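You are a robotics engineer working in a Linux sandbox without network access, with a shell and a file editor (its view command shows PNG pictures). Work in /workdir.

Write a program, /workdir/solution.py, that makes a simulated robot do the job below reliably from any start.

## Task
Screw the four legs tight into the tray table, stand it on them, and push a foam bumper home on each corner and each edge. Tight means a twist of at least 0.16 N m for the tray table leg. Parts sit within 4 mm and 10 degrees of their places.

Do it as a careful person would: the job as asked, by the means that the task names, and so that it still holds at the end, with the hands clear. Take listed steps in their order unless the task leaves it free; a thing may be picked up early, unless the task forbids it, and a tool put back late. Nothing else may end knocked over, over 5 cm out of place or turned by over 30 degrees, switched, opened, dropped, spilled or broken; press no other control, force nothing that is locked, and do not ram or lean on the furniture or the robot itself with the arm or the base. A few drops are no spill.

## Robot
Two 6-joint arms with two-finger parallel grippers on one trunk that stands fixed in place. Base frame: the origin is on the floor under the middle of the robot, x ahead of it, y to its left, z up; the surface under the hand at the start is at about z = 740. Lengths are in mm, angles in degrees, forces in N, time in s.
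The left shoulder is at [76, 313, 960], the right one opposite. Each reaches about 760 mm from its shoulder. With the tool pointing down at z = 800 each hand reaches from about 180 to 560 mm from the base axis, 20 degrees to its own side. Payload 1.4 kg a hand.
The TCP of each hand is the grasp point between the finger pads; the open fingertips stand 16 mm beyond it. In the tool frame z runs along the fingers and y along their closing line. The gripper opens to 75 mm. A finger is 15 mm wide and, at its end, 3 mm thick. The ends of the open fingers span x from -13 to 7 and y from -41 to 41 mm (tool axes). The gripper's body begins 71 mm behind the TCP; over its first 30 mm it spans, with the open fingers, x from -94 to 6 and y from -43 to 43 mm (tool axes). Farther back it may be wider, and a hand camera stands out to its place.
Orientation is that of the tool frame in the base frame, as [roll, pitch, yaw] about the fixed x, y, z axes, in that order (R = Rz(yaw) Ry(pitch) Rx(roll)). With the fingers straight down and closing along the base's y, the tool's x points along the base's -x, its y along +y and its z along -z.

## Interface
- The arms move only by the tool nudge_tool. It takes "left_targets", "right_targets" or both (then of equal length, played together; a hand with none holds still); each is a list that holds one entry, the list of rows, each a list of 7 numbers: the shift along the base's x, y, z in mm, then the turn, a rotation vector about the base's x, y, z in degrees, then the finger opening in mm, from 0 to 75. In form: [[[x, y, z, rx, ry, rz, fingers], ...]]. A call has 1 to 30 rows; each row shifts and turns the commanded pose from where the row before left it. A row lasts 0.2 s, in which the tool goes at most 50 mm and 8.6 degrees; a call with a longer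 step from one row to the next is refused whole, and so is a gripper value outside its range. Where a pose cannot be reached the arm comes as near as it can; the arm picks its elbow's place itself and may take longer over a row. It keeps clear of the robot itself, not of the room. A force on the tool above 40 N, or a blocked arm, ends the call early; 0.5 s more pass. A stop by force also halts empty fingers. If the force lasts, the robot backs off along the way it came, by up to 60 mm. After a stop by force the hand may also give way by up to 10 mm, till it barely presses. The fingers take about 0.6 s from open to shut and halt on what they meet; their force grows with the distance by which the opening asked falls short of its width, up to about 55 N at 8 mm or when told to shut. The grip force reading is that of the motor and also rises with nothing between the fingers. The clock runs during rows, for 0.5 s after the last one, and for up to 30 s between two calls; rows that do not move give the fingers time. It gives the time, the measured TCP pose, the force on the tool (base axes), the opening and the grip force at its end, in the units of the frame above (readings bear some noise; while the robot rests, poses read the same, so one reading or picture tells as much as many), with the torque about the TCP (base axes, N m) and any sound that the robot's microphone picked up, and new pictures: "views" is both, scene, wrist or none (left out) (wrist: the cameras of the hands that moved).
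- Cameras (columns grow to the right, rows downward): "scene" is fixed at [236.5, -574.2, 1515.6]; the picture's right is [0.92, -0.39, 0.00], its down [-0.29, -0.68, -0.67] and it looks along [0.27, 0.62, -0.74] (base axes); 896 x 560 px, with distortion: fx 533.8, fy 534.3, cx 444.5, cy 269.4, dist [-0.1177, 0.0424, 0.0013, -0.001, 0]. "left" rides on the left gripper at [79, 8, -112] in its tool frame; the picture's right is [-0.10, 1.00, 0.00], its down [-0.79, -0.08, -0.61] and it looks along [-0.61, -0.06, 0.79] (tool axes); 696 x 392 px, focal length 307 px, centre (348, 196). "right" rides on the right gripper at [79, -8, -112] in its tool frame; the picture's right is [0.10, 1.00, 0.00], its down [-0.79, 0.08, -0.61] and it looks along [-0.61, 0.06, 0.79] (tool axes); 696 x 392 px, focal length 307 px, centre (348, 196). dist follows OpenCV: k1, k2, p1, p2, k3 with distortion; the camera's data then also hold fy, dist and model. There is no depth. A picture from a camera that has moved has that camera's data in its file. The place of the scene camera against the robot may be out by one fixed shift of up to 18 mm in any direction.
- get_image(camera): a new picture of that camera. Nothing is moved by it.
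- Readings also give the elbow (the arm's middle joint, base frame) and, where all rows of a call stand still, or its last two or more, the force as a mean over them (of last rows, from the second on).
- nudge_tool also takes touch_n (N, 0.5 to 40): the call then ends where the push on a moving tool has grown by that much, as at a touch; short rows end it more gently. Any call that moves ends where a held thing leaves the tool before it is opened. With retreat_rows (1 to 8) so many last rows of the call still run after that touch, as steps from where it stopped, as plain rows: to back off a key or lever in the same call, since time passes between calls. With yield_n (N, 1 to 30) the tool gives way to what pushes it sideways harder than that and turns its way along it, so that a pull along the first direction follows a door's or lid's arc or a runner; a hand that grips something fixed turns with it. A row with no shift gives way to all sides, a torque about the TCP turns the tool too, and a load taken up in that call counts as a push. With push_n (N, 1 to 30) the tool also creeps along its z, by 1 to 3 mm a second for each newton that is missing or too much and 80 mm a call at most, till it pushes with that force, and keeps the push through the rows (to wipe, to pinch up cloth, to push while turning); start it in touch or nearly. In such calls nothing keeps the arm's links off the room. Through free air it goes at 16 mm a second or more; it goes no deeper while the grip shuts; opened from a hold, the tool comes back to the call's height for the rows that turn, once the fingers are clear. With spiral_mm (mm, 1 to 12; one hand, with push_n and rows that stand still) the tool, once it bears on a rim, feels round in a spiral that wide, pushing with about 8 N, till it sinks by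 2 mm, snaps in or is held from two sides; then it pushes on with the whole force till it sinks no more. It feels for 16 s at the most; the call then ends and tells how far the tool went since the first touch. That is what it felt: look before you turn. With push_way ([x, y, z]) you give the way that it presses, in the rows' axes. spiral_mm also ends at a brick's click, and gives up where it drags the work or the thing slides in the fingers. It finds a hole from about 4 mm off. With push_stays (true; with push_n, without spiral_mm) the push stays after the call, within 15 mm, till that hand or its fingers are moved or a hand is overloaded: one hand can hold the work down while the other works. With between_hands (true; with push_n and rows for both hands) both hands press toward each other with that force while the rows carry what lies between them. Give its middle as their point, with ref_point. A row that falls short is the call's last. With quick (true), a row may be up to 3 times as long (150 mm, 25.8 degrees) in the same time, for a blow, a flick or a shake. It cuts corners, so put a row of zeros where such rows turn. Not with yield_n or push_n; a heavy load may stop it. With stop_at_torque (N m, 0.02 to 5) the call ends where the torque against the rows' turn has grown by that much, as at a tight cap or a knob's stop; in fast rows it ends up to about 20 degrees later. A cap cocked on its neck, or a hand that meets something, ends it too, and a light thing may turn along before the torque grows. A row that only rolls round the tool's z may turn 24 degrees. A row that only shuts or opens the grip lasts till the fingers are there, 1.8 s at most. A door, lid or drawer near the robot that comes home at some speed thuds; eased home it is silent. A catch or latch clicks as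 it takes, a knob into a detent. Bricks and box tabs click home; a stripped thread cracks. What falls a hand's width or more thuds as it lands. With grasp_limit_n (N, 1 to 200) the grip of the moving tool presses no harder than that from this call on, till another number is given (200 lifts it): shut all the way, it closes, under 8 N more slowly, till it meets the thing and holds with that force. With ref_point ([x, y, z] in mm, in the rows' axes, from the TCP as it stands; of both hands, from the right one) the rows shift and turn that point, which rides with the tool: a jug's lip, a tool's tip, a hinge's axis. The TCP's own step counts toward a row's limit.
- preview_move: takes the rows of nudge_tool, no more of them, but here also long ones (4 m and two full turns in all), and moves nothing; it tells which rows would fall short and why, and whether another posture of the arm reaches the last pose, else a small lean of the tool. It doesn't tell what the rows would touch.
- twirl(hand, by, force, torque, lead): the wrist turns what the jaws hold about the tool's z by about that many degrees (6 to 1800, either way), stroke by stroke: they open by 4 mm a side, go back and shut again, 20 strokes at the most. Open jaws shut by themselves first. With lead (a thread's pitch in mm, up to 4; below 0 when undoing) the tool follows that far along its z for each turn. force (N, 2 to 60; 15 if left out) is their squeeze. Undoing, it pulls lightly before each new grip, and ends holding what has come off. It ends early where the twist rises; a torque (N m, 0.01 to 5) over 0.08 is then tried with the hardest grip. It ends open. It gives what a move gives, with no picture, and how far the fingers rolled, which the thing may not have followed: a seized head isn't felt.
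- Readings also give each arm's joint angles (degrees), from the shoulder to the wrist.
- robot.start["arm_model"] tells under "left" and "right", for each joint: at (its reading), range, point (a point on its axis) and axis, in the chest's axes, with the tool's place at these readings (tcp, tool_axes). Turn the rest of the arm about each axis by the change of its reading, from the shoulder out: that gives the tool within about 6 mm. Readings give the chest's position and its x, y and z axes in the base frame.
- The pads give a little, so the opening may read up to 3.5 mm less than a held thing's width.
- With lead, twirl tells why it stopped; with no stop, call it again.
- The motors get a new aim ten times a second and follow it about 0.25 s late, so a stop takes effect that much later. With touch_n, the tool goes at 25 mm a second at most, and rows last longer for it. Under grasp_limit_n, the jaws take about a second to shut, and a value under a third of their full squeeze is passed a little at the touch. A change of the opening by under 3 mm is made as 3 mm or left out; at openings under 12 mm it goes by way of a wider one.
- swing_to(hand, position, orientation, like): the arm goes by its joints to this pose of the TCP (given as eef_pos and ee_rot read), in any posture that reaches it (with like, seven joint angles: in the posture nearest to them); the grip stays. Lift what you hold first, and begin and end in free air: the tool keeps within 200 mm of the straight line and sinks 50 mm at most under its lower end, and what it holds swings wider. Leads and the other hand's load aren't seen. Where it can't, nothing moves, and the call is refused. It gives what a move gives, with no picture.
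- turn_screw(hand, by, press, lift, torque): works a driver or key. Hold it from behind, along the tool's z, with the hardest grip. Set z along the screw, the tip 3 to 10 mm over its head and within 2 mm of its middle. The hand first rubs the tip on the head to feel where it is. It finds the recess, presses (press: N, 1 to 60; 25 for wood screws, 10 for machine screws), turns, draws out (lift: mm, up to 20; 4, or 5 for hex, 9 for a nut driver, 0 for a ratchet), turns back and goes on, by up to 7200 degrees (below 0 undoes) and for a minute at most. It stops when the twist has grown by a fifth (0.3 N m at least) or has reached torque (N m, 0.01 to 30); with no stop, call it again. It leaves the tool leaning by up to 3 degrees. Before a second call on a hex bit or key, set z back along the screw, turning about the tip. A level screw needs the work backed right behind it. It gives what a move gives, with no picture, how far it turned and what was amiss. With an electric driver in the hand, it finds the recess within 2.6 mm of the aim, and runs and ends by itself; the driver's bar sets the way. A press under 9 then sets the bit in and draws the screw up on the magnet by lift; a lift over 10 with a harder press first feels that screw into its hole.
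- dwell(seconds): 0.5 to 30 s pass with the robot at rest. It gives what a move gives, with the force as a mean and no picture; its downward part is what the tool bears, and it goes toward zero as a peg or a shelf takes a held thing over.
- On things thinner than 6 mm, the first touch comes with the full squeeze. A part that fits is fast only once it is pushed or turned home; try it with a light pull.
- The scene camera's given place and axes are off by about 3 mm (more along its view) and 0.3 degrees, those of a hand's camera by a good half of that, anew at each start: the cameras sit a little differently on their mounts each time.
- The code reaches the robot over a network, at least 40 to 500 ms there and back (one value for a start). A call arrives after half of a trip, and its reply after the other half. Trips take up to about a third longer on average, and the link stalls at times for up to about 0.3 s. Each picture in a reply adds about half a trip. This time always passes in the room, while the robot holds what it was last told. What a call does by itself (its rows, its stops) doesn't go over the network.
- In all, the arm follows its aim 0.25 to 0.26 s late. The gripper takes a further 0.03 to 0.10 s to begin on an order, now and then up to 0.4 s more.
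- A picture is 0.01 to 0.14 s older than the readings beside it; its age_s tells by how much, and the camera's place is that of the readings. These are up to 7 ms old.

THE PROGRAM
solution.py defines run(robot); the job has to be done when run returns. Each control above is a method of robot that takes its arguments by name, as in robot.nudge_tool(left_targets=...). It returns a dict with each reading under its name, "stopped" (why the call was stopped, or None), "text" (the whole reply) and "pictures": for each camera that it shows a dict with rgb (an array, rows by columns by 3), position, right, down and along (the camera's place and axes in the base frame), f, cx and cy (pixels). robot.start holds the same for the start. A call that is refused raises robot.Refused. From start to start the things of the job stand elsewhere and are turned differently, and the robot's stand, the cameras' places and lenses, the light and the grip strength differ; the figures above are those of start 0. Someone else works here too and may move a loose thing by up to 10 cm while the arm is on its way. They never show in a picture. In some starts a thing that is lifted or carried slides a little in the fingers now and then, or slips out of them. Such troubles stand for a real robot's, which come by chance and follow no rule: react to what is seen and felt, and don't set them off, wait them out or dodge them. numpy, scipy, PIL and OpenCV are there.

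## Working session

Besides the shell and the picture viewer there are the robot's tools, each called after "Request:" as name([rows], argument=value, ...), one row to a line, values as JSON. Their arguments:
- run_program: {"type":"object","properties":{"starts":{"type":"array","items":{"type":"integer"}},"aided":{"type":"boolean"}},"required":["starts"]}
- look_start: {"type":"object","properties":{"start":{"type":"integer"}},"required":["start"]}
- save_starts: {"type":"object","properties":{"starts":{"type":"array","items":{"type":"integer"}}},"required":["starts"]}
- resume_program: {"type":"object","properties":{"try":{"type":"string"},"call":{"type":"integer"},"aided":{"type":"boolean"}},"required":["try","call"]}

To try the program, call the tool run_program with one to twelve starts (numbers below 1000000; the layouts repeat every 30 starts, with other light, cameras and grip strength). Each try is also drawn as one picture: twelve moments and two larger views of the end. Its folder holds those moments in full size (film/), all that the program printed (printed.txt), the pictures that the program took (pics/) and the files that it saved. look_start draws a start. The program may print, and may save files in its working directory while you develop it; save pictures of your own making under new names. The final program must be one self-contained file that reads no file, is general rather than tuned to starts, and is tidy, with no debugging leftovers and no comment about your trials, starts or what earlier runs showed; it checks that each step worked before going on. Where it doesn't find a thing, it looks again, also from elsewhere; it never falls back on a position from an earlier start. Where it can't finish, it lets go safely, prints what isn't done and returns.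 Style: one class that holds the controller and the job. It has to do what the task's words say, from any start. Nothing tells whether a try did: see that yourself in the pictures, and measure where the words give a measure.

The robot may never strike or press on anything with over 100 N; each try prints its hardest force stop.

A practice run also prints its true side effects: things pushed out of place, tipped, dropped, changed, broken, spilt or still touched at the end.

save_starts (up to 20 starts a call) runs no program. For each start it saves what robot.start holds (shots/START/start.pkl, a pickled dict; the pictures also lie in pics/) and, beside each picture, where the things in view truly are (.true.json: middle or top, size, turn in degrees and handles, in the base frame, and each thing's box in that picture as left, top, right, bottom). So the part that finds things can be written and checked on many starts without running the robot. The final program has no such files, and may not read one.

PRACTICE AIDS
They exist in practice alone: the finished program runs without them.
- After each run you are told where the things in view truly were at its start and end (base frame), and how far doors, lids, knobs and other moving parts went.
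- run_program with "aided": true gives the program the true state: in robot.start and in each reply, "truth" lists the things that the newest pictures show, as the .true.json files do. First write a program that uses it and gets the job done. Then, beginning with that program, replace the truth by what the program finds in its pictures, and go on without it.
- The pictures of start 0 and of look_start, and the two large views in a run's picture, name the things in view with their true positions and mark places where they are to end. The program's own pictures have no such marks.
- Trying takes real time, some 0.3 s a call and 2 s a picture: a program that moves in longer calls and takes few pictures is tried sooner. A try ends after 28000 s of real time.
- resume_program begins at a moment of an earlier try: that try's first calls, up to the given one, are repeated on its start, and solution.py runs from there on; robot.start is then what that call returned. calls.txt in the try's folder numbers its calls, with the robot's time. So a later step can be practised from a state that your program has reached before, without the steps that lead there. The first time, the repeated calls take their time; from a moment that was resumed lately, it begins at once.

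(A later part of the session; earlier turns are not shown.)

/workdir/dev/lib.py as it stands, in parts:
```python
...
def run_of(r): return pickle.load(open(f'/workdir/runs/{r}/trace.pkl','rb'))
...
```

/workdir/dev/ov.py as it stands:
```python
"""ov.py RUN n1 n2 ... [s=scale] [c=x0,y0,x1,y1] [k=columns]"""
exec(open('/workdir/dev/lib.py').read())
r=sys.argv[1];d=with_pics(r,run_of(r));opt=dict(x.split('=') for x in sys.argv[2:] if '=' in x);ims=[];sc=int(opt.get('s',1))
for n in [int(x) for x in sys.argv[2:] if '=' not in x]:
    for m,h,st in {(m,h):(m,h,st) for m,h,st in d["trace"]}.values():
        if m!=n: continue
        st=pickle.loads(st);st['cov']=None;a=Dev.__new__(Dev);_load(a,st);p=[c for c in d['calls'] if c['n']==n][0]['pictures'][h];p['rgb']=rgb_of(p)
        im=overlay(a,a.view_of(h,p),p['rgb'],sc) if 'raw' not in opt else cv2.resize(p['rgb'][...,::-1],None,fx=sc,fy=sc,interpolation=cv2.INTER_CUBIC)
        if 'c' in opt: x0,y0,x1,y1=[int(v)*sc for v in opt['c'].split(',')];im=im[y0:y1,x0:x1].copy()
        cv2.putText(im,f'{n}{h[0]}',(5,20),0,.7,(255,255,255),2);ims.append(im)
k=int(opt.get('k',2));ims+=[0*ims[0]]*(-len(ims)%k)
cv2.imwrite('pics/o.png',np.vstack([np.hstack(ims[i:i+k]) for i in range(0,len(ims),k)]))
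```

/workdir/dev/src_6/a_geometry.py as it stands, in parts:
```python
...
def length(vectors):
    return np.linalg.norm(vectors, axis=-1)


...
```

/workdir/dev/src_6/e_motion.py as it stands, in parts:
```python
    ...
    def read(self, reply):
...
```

```bash
cd /workdir; exec 2>&1; x() { awk -v a=$2 -v b=$3 '{n=substr($1,2)+0; if ($1 ~ /^\[/ && n>=a && n<=b) print}' runs/063_start$1/log.txt | grep -v "cand" | sed 's/  */ /g; s/array//; s/ (the readings.*//; s/; the commanded.*//' | cut -c1-${4:-170}; }; x 16 120 150; echo; x 16 212 233; echo; for a in "11 126 131" "21 169 174" "21 312 317" "23 153 175"; do echo == $a; x $a | grep -v "look\|search"; done
```

```text
[120 360] twist 0.29 lag [-0.2 -1.3 0.5 -0.2 -1.1 2.2] ([425.0, -211.0, 825.0], 22.0, 0)
[121 361] twist 0.32 lag [-0.1 -1.6 1. -0.6 -1.1 2.5] ([425.0, -211.0, 825.0], 18.0, 0)
[122 362] twist 0.37 lag [-0.2 -1.3 0.6 -0.1 -1.1 2.6] ([425.0, -211.0, 825.0], 15.0, 0)
[125 370] look left innov 1.4 0.34 lo2:125/0.51/0.31
[125 370] MARK stand_up leg 1 right
[125 370] plan leg 1 None
[125 370] plan leg 1 right 5.4 slant 96 at [ -6.1 6.3 -42.5] to [345.7 -25.7 774.2] [-0.3 1. -0. ]
[125 370] MARK pick_up right leg 1 30
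[129 382] look right innov 3.4 0.7 le3:170/0.76/0.56
[131 386] grip right 0 -> 30.8 56.3
[132 388] MARK set_down right
[134 394] look right innov 1.4 0.28 le1:177/0.93/0.91 le1(([ 1.3, -1.5, 3.2]), 14.0, 92)
[138 402] look right innov 1.3 0.29 
[138 402] MARK stand_up leg 1 right
[138 402] plan leg 1 left 4.4 slant 52 at [-3.1 3.5 27.5] to [284.9 -51.1 824.3] [0. 0. 1.]
[138 402] MARK pick_up left leg 1 30
[142 413] look left innov 2.5 0.38 le1:375/0.71/0.59
[144 417] grip left 0 -> 28.6 57.2
[145 419] MARK set_down left
[147 426] STOPPED stopped in row 17 (left hand): the held thing left the tool
[149 428] SOUND heard: thud, thud
[149 428] FAILED set_down a move was stopped: stopped in row 17 (left hand): the held thing left the tool
[149 428] FAILED stand_up a move was stopped: stopped in row 17 (left hand): the held thing left the tool
[149 428] MISHAP a move was stopped: stopped in row 17 (left hand): the held thing left the tool
[149 428] MARK let_go 

[212 581] look right innov 1.4 0.36 try:144/0.69/0.46 lo2:239/0.82/0.49
[212 581] search leg 1 False
[214 588] look right innov 0.8 0.13 
[214 588] search leg 1 False
[214 588] FAILED find the leg 1 was not found
[214 588] MISHAP the leg 1 was not found ['next_step', 'find']
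[214 588] MARK let_go 
[219 598] look left innov 0.7 0.15 
[219 598] MARK stand_up leg 2 right
[219 598] plan leg 2 None
[219 598] plan leg 2 right 4.5 slant 88 at [ -5.4 6.3 -28.7] to [281.3 -84.2 774.3] [-0.5 0.9 -0. ]
[219 598] MARK pick_up right leg 2 30
[222 608] look right innov 2.0 0.53 le4:44/0.71/0.52
[224 611] grip right 0 -> 30.2 57.2
[225 613] MARK set_down right
[228 623] look right innov 0.9 0.19 le2:256/1.00/1.00 le2(([ 0.2, -0.6, 2.7]), -122.0, 94)
[231 630] SOUND heard: thud, thud
[232 631] look right innov 2.1 0.4 le2:216/0.10/0.06!

== 11 126 131
[129 430] grip left 0 -> 28.7 57.4
[130 432] STOPPED stopped in row 6 (left hand): the held thing left the tool
== 21 169 174
[172 537] grip left 0 -> 29.2 56.0
[173 538] STOPPED stopped in row 6 (left hand): the held thing left the tool
== 21 312 317
[314 949] grip left 0 -> 11.9 55.7
[315 950] table [374.4 -48.7 859. ] 104.26192501965474 {'try': (([0.1, 2.7, 0. ]), 84.0, 104)} (array([415.9, 110.1, 745.7]), np.float64(-0.32015220549283185))
[316 952] STOPPED stopped in row 8 (left hand): the held thing left the tool
== 23 153 175
[156 533] grip left 0 -> 29.1 52.0
[157 535] MARK set_down left
[159 543] STOPPED stopped in row 10 (left hand): the held thing left the tool
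[159 543] SOUND heard: thud
[161 545] FAILED set_down a move was stopped: stopped in row 10 (left hand): the held thing left the tool
[161 545] FAILED stand_up a move was stopped: stopped in row 10 (left hand): the held thing left the tool
[161 545] MISHAP a move was stopped: stopped in row 10 (left hand): the held thing left the tool
[161 545] MARK let_go 
[163 548] MARK find leg 3
[169 563] MARK stand_up leg 1 right
[169 563] plan leg 1 left 3.3 slant 48 at [-1.2 4.8 14.7] to [235.2 -92.7 811. ] [0. 0. 1.]
[169 563] MARK pick_up left leg 1 30
[173 574] grip left 0 -> 29.3 51.8
[174 576] STOPPED stopped in row 6 (left hand): the held thing left the tool
```

View /workdir/runs/063_start16/film.png

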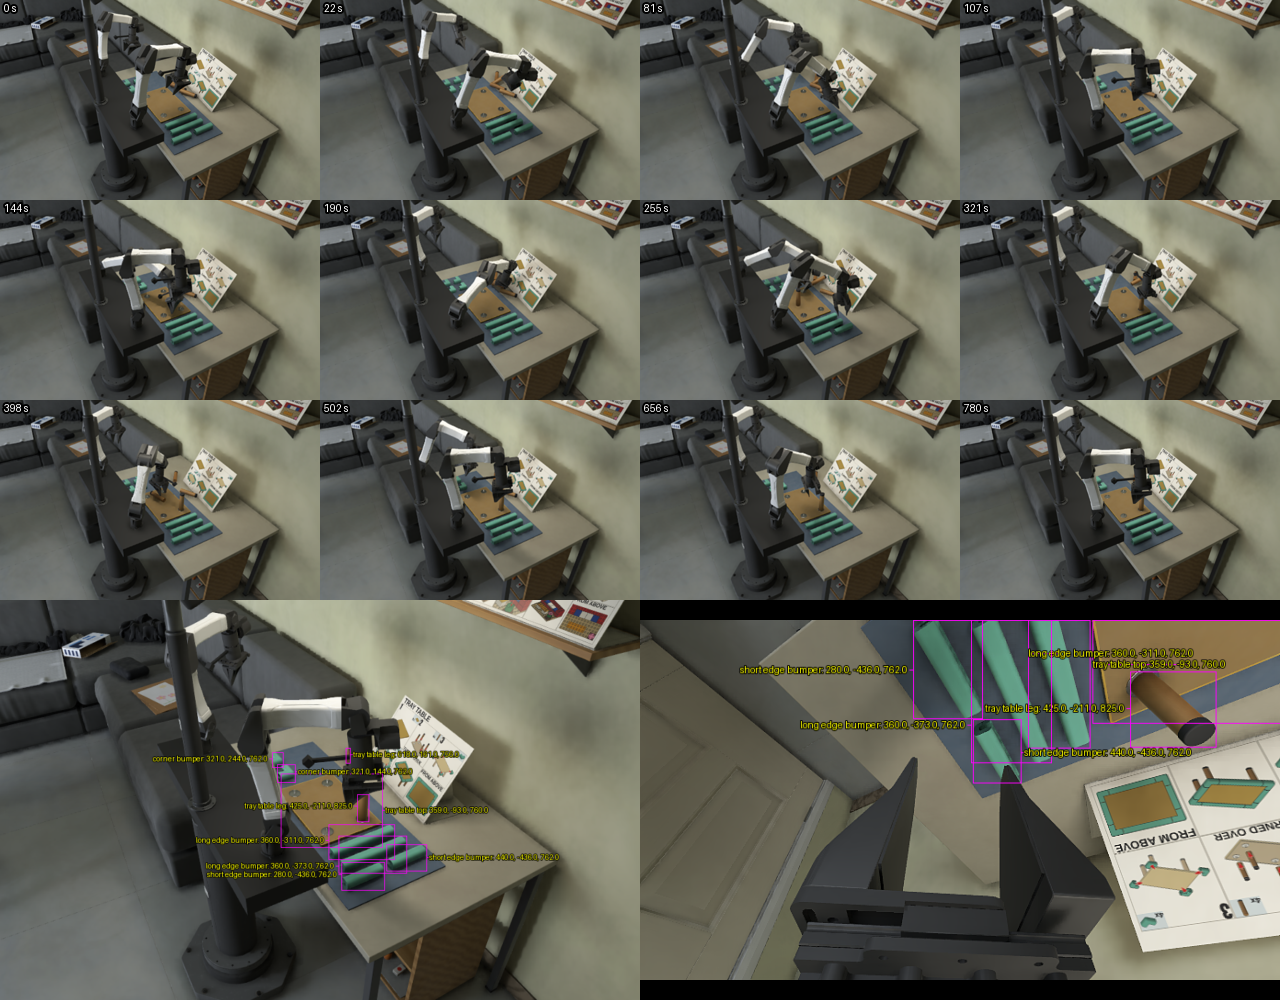

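```bash
cd /workdir; exec 2>&1; cat dev/lib.py | cut -c1-200 | head -40; cat > /tmp/s1.py <<'EOF'
exec(open('/workdir/dev/lib.py').read())
for r,ns in (('16',range(142,151)),('16',range(227,233)),('23',range(155,162)),('23',range(172,178)),('11',range(128,135)),('21',range(171,177))):
    d=run_of('063_start'+r); print('==',r)
    for c in d['calls']:
        if c['n'] in ns:
            h='left' if 'left_targets' in c['call'][1] or c['call'][1].get('hand')=='left' else 'right'
            T=[(t['centre'],t['yaw'],t['tilt']) for t in c.get('truth') or [] if 'leg' in t['name']] if c['pictures'] else ''
            T=[min(T,key=lambda t:length(np.array(t[0])-c[h+'_eef_pos']))] if T else ''
            print(c['n'],c['call'][0][:5],h[0],len(c['call'][1].get(h+'_targets',[[]])[0]),np.round(c[h+'_eef_pos']),np.round(c[h+'_ee_rot']),c[h+'_grip_width'],c[h+'_finger_force'],(c['stopped'] or '')[:18],T)
EOF
python3 /tmp/s1.py; grep -h "plan leg" runs/063_start11/log.txt | grep -E "^\[12[0-9] "; grep -h "plan leg" runs/063_start21/log.txt | grep -E "^\[1(6|7)[0-9] ";  grep -h "plan leg" runs/063_start23/log.txt | grep -E "^\[1(4|5|6)[0-9] "
```

```text
import sys,pickle,json,time,glob,os
os.chdir('/tmp')
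src=''.join(open(f).read() for f in sorted(glob.glob('/workdir/src/[a-y]_*.py')))+open('/workdir/dev/harness.py').read()
exec(src)
os.chdir('/workdir')
def L(*a): 
    if VERB: print(*a)
VERB=False
def run_of(r): return pickle.load(open(f'/workdir/runs/{r}/trace.pkl','rb'))
def with_pics(r,d):
    files=sorted(glob.glob(f'/workdir/runs/{r}/pics/*_*.png'),key=lambda f:int(os.path.basename(f).split('_')[0]))
    byhand={h:[f for f in files if f.endswith(h+'.png') and not os.path.basename(f).startswith('000')] for h in HANDS+('scene',)}
    for c in d['calls'][::-1]:
        for h,p in c['pictures'].items():
            if byhand[h]: p['file']=byhand[h].pop()
    return d
def rgb_of(p): return cv2.imread(p['file'])[...,::-1].copy()
class Replay:
    class Refused(Exception): pass
    def __init__(s,r):
        s.d=with_pics(r,run_of(r));s.start=s.d['start'];s.i=0
    def __getattr__(s,name):
        def call(**k):
            c=dict(s.d['calls'][s.i]);s.i+=1
            assert c['call'][0]==name
            c['pictures']={h:dict(p,rgb=rgb_of(p)) for h,p in c['pictures'].items()}
            return c
        return call
def state_at(d,n,pick=None):
    a=Dev.__new__(Dev);a.views=[];a.trace=[];a.marks={};_load(a,pickle.loads(d['marks'][n]));return a
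def all_truth(d,upto=10**9):
    T={}
    for c in [d['start']]+[c for c in d['calls'] if c['n']<=upto]:
        for t in c.get('truth') or []: T[t['name'],tuple(np.round(np.array(t['centre'])/8))]=t
    return list(T.values())
def compare(a,T):
    B=[t for t in T if 'board' in t['name']][0];b=a.place('board');Bt=shift(*B['centre'][:2],746)@spin(2,wrapped(B['yaw']+90,180));out=[]
    for n in PARTS+['leaflet']:
        if n not in a.things or a.things[n].lost: out.append(f'{_short(n)}:MISSING');continue
        k=a.things[n].kind;M=Bt@inverse(b)@a.place(n);c=_centre(k,M)
== 16
142 nudge l 1 [326.  14. 828.] [177.  44. 101.] 44.8 0.0  [([350.0, -25.0, 774.0], 15.0, 91)]
143 nudge l 7 [332.  -8. 789.] [177.  44. 102.] 44.8 0.2  
144 nudge l 1 [332.  -8. 789.] [177.  44. 102.] 28.6 57.2  
145 nudge l 6 [331.  -4. 822.] [178.  43. 102.] 28.6 56.9  
146 nudge l 15 [278. -19. 870.] [-141.   -1.  158.] 28.6 57.0  
147 nudge l 17 [284. -52. 885.] [-172.  -54. -144.] 0.0 4.6 stopped in row 17  
148 swing l 0 [284. -52. 886.] [-172.  -54. -144.] 0.0 43.6  
149 swing r 0 [ 229. -420. 1054.] [-180.   15.  146.] 44.8 0.1  
150 swing r 0 [ 229. -420. 1054.] [-180.   15.  146.] 44.8 0.1  
== 16
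227 nudge r 20 [291. -78. 818.] [-169.    0.  -61.] 30.2 57.4  
228 nudge r 1 [291. -78. 818.] [-169.    0.  -61.] 30.2 57.4  [([289.0, -83.0, 795.0], -122.0, 94)]
229 nudge r 8 [291. -76. 795.] [-168.    2.  -60.] 30.2 57.5  
230 nudge r 5 [291. -76. 843.] [-168.    2.  -60.] 45.1 0.1  
231 nudge r 11 [ 331. -107.  864.] [-158.   35.  -82.] 45.1 0.0  
232 nudge r 1 [ 331. -107.  864.] [-158.   35.  -82.] 45.1 0.1  [([425.0, -211.0, 825.0], 15.0, 0)]
== 23
155 nudge l 8 [429. 275. 769.] [169. -27. 133.] 45.4 0.1  
156 nudge l 1 [427. 277. 767.] [169. -27. 133.] 29.1 52.0  
157 nudge l 6 [428. 278. 800.] [169. -28. 133.] 29.3 52.3  
158 nudge r 12 [ 233. -421. 1053.] [-180.   16.  145.] 63.5 0.1  
159 nudge l 19 [550. 211. 926.] [157.   6. 140.] 0.0 28.7 stopped in row 10  
160 swing l 0 [550. 211. 926.] [157.   6. 140.] 0.0 28.6  
161 swing r 0 [ 233. -421. 1054.] [-180.   16.  145.] 63.5 0.1  
== 23
172 nudge l 7 [406. 373. 764.] [-177.   42.  142.] 45.2 0.1  
173 nudge l 1 [406. 373. 764.] [-177.   41.  143.] 29.3 51.8  
174 nudge l 6 [403. 372. 797.] [-176.   41.  143.] 0.0 36.6 stopped in row 6 ( 
175 swing l 0 [403. 373. 797.] [-176.   41.  144.] 0.0 36.7  
176 swing r 0 [ 233. -421. 1054.] [-180.   16.  145.] 63.5 0.1  
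177 swing r 0 [ 233. -421. 1054.] [-180.   16.  145.] 63.5 0.0  
== 11
128 nudge l 7 [470. 273. 762.] [170. -36. -70.] 45.5 0.1  
129 nudge l 1 [469. 272. 762.] [169. -36. -70.] 28.7 57.4  
130 nudge l 6 [469. 272. 795.] [169. -36. -70.] 0.0 43.9 stopped in row 6 ( 
131 swing l 0 [469. 272. 795.] [169. -36. -70.] 0.0 43.4  
132 swing r 0 [400. -65. 919.] [178.   0. 172.] 54.2 0.1  
133 swing r 0 [400. -65. 919.] [178.   0. 172.] 54.2 0.1  
134 swing l 0 [469. 273. 795.] [169. -36. -70.] 0.0 44.4  
== 21
171 nudge l 7 [380. 399. 759.] [169. -34. -29.] 44.5 0.0  
172 nudge l 1 [380. 398. 760.] [169. -35. -29.] 29.2 56.0  
173 nudge l 6 [383. 399. 797.] [170. -35. -29.] 0.0 43.5 stopped in row 6 ( 
174 swing l 0 [382. 400. 797.] [170. -35. -29.] 0.0 43.4  
175 swing r 0 [ 237. -169.  917.] [-179.   -1.  174.] 54.4 0.0  
176 swing r 0 [ 237. -169.  917.] [-179.   -1.  174.] 54.4 0.1  
[125 418]   plan leg 2 left 3.9 slant 53 at [ 0.1  2.9 18.4] to [350.1  -7.7 823.7] [0. 0. 1.]
[168 527]   plan leg 1 left 3.3 slant 55 at [ 0.   0.  17.8] to [262.2 -60.5 823.8] [0. 0. 1.]
[152 523]   plan leg 3 left 4.1 slant 64 at [-0.9  3.9  9.4] to [362.9 -71.1 823.5] [0. 0. 1.]
[169 563]   plan leg 1 left 3.3 slant 48 at [-1.2  4.8 14.7] to [235.2 -92.7 811. ] [0. 0. 1.]
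```

```bash
cd /workdir; exec 2>&1; cat src/h_turn.py; x() { awk -v a=$2 -v b=$3 '{n=substr($1,2)+0; if ($1 ~ /^\[/ && n>=a && n<=b) print}' runs/063_start$1/log.txt | grep -v "cand" | sed 's/  */ /g; s/array//g; s/ (the readings.*//; s/; the commanded.*//' | cut -c1-${4:-170}; }; x 2 456 490 200 | grep -v "look"
```

```text
    # ---------------------------------------------------------------------- turning the table over

    def across(self):
        """The tray's pose, turned by half a turn if need be so that its x axis points to the left."""
        return self.place("tray") @ spin(2, 0 if self.place("tray")[1, 0] > 0 else 180)

    def holders(self):
        return [hand for hand in HANDS if self.arms[hand].held]

    def carry_table(self, motions, shares):
        """The hands that hold the table take it through these motions, bearing these shares of its weight."""
        hands = self.holders()
        weights = np.multiply.outer(shares, Z) * TABLE_WEIGHT / len(hands)
        middle = np.mean([self.place(hand)[:3, 3] for hand in hands], 0)
        levers = motions[:, :3, :3] @ (carry(self.place("tray"), TABLE_CENTRE)[0] - middle)
        self.exert({hand: (motions @ self.place(hand), weights, np.cross(levers, weights) / 1000)
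                    for hand in hands}, 0.4, 2, at_once=True)
        for hand in hands:
            self.show("carry", hand)
            L("   miss", self.arms[hand].aim - self.arms[hand].joints, self.arms[hand].load, self.truth_near(middle, "top"))

    def watch_table(self, spread, frame=None):
        """Looks at the table, which is being held and may have moved by this much."""
        self.loosen("tray", spread, frame)
        if min(self.arms[hand].width for hand in self.holders()) < 4:
            raise RuntimeError("the table slipped out of the fingers")
        supports = [self.absorb(view) for view in self.pictures(*self.holders())]
        L("   table", self.place("tray")[:3, 3], np.arccos(self.place("tray")[2, 2]) / RAD, self.errs(["tray"]), self.lowest("tray"))
        return any(self.is_seen("tray", support) for support in supports)

    def plan_tipping(self):
        """The hands lift the table by its far legs and turn with it, then let the legs pivot in the pads."""
        table, board = self.across(), self.place("board")
        outward, best = -table[:3, 1], None
        legs = [max(LEGS, key=lambda name: self.place(name)[:3, 3] @ (outward + SIDE[hand] * table[:3, 0]))
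                for hand in HANDS]
        for rigid, spare in zip(*grid((65, 55), (10, 35, 60, 85, 110))):
            angles = np.r_[0, np.linspace(0, rigid, 6), np.linspace(rigid, ON_EDGE, 6), ON_EDGE]
            poses = rolling(table, -angles)
            feet = carry(inverse(board) @ poses[-1], block((-117, 117), [81], [137]))[:, 0].min()
            slide = (spare - BOARD_HALF[0] - feet) * np.minimum(angles / rigid, 1)
            lifts = np.r_[0, 0, 8, 16, 16, 16, 16, np.zeros(7)]
            motions = shift(*np.outer(outward, slide) + np.outer(Z, lifts)) @ poses @ inverse(table)
            first, last = grid(np.arange(-20, 41, 5), np.arange(0, 61, 5))
            leans = first[:, None] + np.minimum(angles, rigid)
            leans += (last - leans[:, -1])[:, None] * np.maximum(angles - rigid, 0) / (ON_EDGE - rigid)
            ways = {}
            for hand, name in zip(HANDS, legs):
                hinges = (motions @ self.place(name) @ shift(0, 0, LEG_HALF - 45))[:, :3, 3]
                ways[hand] = shift(*hinges.T) @ pointing_down(heading(outward), leans)
                ways[hand][:, [0, -1]] = ways[hand][:, [0, -1]] @ WITHDRAWING[1]
            costs = (first - last + 60) / 60 + (65 - rigid) / 20 + 8 / spare + max(spare - 60, 0) / 50
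            plan = self.plan_both_hands(legs, ways, dict.fromkeys(HANDS, costs), motions)
            if plan and (best is None or plan.cost < best.cost):
                best = plan
        return best

    def tilt(self):
        return np.arccos(np.clip(self.place("tray")[2, 2], -1, 1)) / RAD

    def tip_onto_edge(self, plan):
        """Tips the table toward the robot till it rests on a long edge and two feet."""
        self.take_table(plan, 200)
        self.attach("tray", "left")
        self.carry_table(plan.motions[1:7], [0.5, 1, 1, 1, 1, 1])
        self.watch_table((3, 1, 3, 1, 4, 1), self.place("left"))
        self.carry_table(shift(0, 0, [-3 - self.lowest("tray")[1]]), [0])
        self.attach("tray", None)
        self.send({hand: self.finger_row(hand, 0) for hand in HANDS}, grasp_limit_n=16)
        for share in (0.45, 0.65, 1, 1):
            self.touches_ground("tray")
            table, tilt = self.across(), self.tilt()
            shares = np.linspace(0, share, 5)[1:]
            poses = rolling(table, -shares * (ON_EDGE - tilt))
            along, edge = table[:3, 0], carry(table, TABLE_SECTION)[3]
            weight = np.cross(carry(poses, TABLE_CENTRE)[:, 0] - edge, Z) @ along * TABLE_WEIGHT / 2
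            moves = {}
            for hand in HANDS:
                now = self.place(hand)
                hinges = carry(poses @ inverse(table), now[None, :3, 3])[:, 0]
                turn = difference(plan.ways[hand][-2], now)[3:] @ along * np.r_[0, 0, 0, along]
                radial = np.cross(np.cross(along, hinges - edge), along)
                forces = (np.cross(along, radial) * ((weight - PIVOT_FRICTION) / length(radial) ** 2)[:, None]
                          - 2 * unit(radial))
                tools = np.array([moved(shift(*hinge - now[:3, 3]) @ now, turn * part)
                                  for hinge, part in zip(hinges, shares)])
                moves[hand] = tools, forces, along * PIVOT_FRICTION / 1000
            self.exert(moves, 0.3, 2)
            for hand in HANDS:
                self.show("tip", hand)
                L("   miss", difference(moves[hand][0][-1], self.place(hand)), self.truth_near(edge, "top"))
            self.things["tray"].pose = poses[-1] @ inverse(table) @ self.place("tray")
            is_seen = self.watch_table((2, 4, 2, 4, 0.5, 1), poses[-1] @ shift(0, 115, 0))
            if is_seen and self.tilt() > ON_EDGE - 3:
                break
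        self.relax(*HANDS)
        for hand in HANDS:
            self.release(hand, LEG_OPENING + 10)
        self.loosen("tray", (3, 3, 0, 0, 0, 1))
        self.confirm("tray")

    def standing_costs(self, tables):
        """The table should stand across and near, with room beside it to pick the bumpers up."""
        costs = (((tables[:, 0, 3] - 370) / 30) ** 2 + np.abs(tables[:, 1, 3]) / 400
                 + np.abs(wrapped(heading(tables[:, :3, 0]) - 90, 180)) / 8)
        for name in BUMPERS:
            middle = carry(inverse(tables) @ self.place(name), SHAPES[self.things[name].kind].probes).mean(1)
            room = length(np.maximum(np.abs(middle[:, :2]) - TRAY_HALF[:2], 0))
            costs += (np.maximum((54 if name in CORNERS else 76) - room, 0) / 10) ** 2
        return costs

    def plan_standing(self):
        """One hand pinches the slab's top edge, carries the table to its place and rolls it onto its feet."""
        table, board = self.across(), self.place("board")
        table = table @ spin(2, 0 if table[2, 1] < 0 else 180)
        angles = np.r_[np.full(4, self.tilt()), 115, 125, 135, 145, 152, 160, 180, 180]
        shares, lifts = np.r_[0, 0, 0, 0.25, 0.5, 0.75, 0.95, np.ones(5)], np.r_[0, 0, 40, 45, 45, 35, 15, np.zeros(5)]
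        poses = shift(0, 0, lifts) @ rolling(table, self.tilt() - angles)
        spot, angle, roll = grid((-25, 0, 25), np.arange(-50, 51, 10), (90, -90))
        pinches = shift(spot, 14 - TRAY_HALF[1], 0) @ spin(2, angle - 90) @ spin(1, -90) @ spin(2, roll)
        x, y, turn = grid(board[0, 3] + np.arange(-87, 60, 12), board[1, 3] + np.arange(-60, 81, 7),
                          wrapped(90 - heading(table[:3, 0]), 180) + np.arange(-20, 21, 10))
        wishes = self.standing_costs(shift(x, y, 0) @ spin(2, heading(table[:3, 0]) + turn))
        parts, best = self.table_parts(), None
        spheres = self.spheres_of(parts)[::2]
        for i in np.argsort(wishes)[:300]:
            if best and wishes[i] + 2 > best.cost:
                break
            turned = poses.copy()
            turned[:, :3, :3] = (spin(2, turn[i] * shares) @ poses)[:, :3, :3]
            path = carry(spin(2, turn[i]), poses[:, :3, 3] - poses[-1, :3, 3])[:, :2] + [x[i], y[i]]
            turned[:, :2, 3] = poses[0, :2, 3] + np.outer(shares, path[7] - poses[0, :2, 3])
            turned[7:, :2, 3] = path[7:]
            motions = turned @ inverse(table)
            feet = carry(inverse(board) @ turned[-1], STUDS)[:, :2]
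            if ((np.abs(feet) > BOARD_HALF - 19).any()
                    or self.clearance(placed_spheres(motions[2:], spheres), parts, floor=False).min() < 8):
                continue
            ways = motions @ (table @ pinches)[:, None]
            ways[:, -2:, :3, :3] = ways[:, -3:-2, :3, :3]
            ways[:, [0, -1]] = ways[:, [0, -1]] @ WITHDRAWING[1]
            for hand in HANDS:
                costs = self.feasible(hand, ways, wishes[i] + np.abs(spot) / 25 + (angle / 50) ** 2,
                                      GRASP_OPENING, parts, 3, 10, (parts, motions))
                if costs.min() < (best.cost if best else np.inf):
                    best = SimpleNamespace(hand=hand, way=ways[np.argmin(costs)], poses=motions @ self.place("tray"),
                                           cost=costs.min())
        return best

    def tip_onto_feet(self, plan):
        hand = plan.hand
        self.reach(hand, "tray", inverse(plan.poses[0]) @ plan.way[1], GRASP_OPENING)
        self.clasp(hand, "tray", 12)
        self.attach("tray", hand)
        self.watch_table((2, 0.5, 2, 1, 2, 1), self.place(hand))
        self.carry_table(plan.poses[1:10] @ inverse(self.place("tray")), [0.5, 1, 1, 1, 1, 0.9, 0.4, 0.2, 0.25])
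        self.watch_table((2, 0.5, 2, 1, 2, 1), self.place(hand))
        self.attach("tray", None)
        self.touches_ground("tray")
        table = self.place("tray")
        table = table @ spin(2, 0 if table[2, 1] < 0 else 180)
        motions = rolling(table, (self.tilt() - 180) * np.linspace(0.25, 1, 4)) @ inverse(table)
        tools = np.tile(self.place(hand), (4, 1, 1))
        tools[:, :3, 3] = (motions @ tools)[:, :3, 3] + np.outer([1, 0.6, 0.2, 0], 8 * Z)
        lowering = {hand: (tools, np.outer([1, 1, 1, 0], 3 * Z))}
        if self.exert(lowering, 0.3, 2, fingers=(38, None), may_stop=True):
            self.exert(lowering, 0.3, 2, may_stop=True)
        self.things["tray"].pose = motions[-1] @ self.place("tray")
        self.loosen("tray", (5, 5, 3, 2, 2, 3))
        self.stands_upright("tray")
        self.release(hand, GRASP_OPENING + 5)
        self.confirm("tray")
[456 1266] pushing long bumper 2 1 None
[456 1266] fitting 1 [461.7 -8.8] long bumper 1 right 5.6 at [-46.5 4. 5.6] [ 0.3 0. -1. ] q [ 21. 49. 58. 69. -13. 97.] hold [325. 63. 903.]
[456 1266] MARK fit_bumper 
[456 1266] MARK pick_up right long bumper 1 12
[461 1278] grip right 0 -> 23.6 6.6
[469 1302] off [ -2.4 -34.7 48.5 -9.3 -2.2 0.6] ('true', ([ -1.8, -37.1, 40. ]), 0, 101, [349.0, -18.0], -87.0) 21.8
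[471 1308] grip right 0 -> 29.0 44.3
[472 1309] off [ 5.5 -18.9 7. -8.7 3.8 -0.7] ('true', ([ -0.7, -35.2, 0. ]), -1, 102, [349.0, -18.0], -87.0) 29.0
[472 1309] MARK entry
[474 1321] entered right p [492.6 -46.5 867.5] q [ 21.5 50.7 60.3 64. -13.8 93.5] lag [ 1.8 -2.9 0.7 -1. -5.8 2.9] F [7.0, -2.7, -1.1] [-0.3, 0.05, 0.58] w 29.0
[475 1322] off [ 10. -17.5 -10.4 1.3 -1.1 14.9] ('true', ([ 4.2, -20.2, -21. ]), 15, 92, [349.0, -18.0], -87.0) 29.0
[475 1322] miss [ 2.6 12.8 -7.6]
[477 1326] SOUND heard: thud
[477 1326] MARK push_home long bumper 1
[477 1326] pushing long bumper 1 1 left 4.7 at [ 13.6 -22. -6.3] [-0.4 -0.1 -0.9] slant 0.0 q [-27. 50. 59. 51. 19. -33.] hold [384. -50. 903.]
[482 1341] rim [(0, -554), (0, -581), (0, -470)] [ 10. -17.5 -0. 0. -0. 20.9] ('true', ([ -5.7, -2.6, -123. ]), 18, 180, [349.0, -18.0], -87.0)
[484 1348] FAILED push_home a move was stopped: out of reach
[484 1348] MARK let_go 
[488 1353] MARK push_home long bumper 1
[488 1353] pushing long bumper 1 1 left 2.8 at [ 9.8 -22. -6.3] [-0.4 -0.1 -0.9] slant 0.0 q [-27. 48. 61. 49. 18. -33.] hold [337. -50. 907.]
```

```bash
cd /workdir; exec 2>&1; python3 dev/ov.py 063_start2 469 472 475; grep -E "^\[4(6[0-9]|7[0-5]) .*look" runs/063_start2/log.txt | cut -c1-200
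```

```text
[469 1302]   look right innov 0.4 0.12 lo1:422/0.97/0.97 lo2:151/0.61/0.57 lo1(array([-2.6,  0.3,  7.2]), -87.0, 101)
[469 1302]   look left innov 0.5 0.23 lo1:499/0.82/0.32 co2:143/0.62/0.60 co3:218/0.44/0.14 lo1(array([-2.3,  0.1,  7.5]), -87.0, 101)
[472 1309]   look right innov 0.2 0.08 lo1:408/1.00/1.00 lo1(array([-3.1,  0.6,  7.9]), -88.0, 102)
[472 1309]   look left innov 0.2 0.06 lo1:263/0.94/0.62 co2:70/0.39/0.36 co3:226/0.44/0.09 lo1(array([-16.3,   5.8,   6. ]), -88.0, 102)
[475 1322]   look right innov 0.6 0.16 lo1:344/0.93/0.92 co1:112/0.36/0.11 lo1(array([-2.2,  5.3,  8.9]), -72.0, 92)
[475 1322]   look left innov 0.3 0.12 lo1:152/0.15/0.18 co2:128/0.60/0.57 co3:234/0.58/0.37 lo1(array([-2.6,  5.5, 10.3]), -72.0, 92)
```

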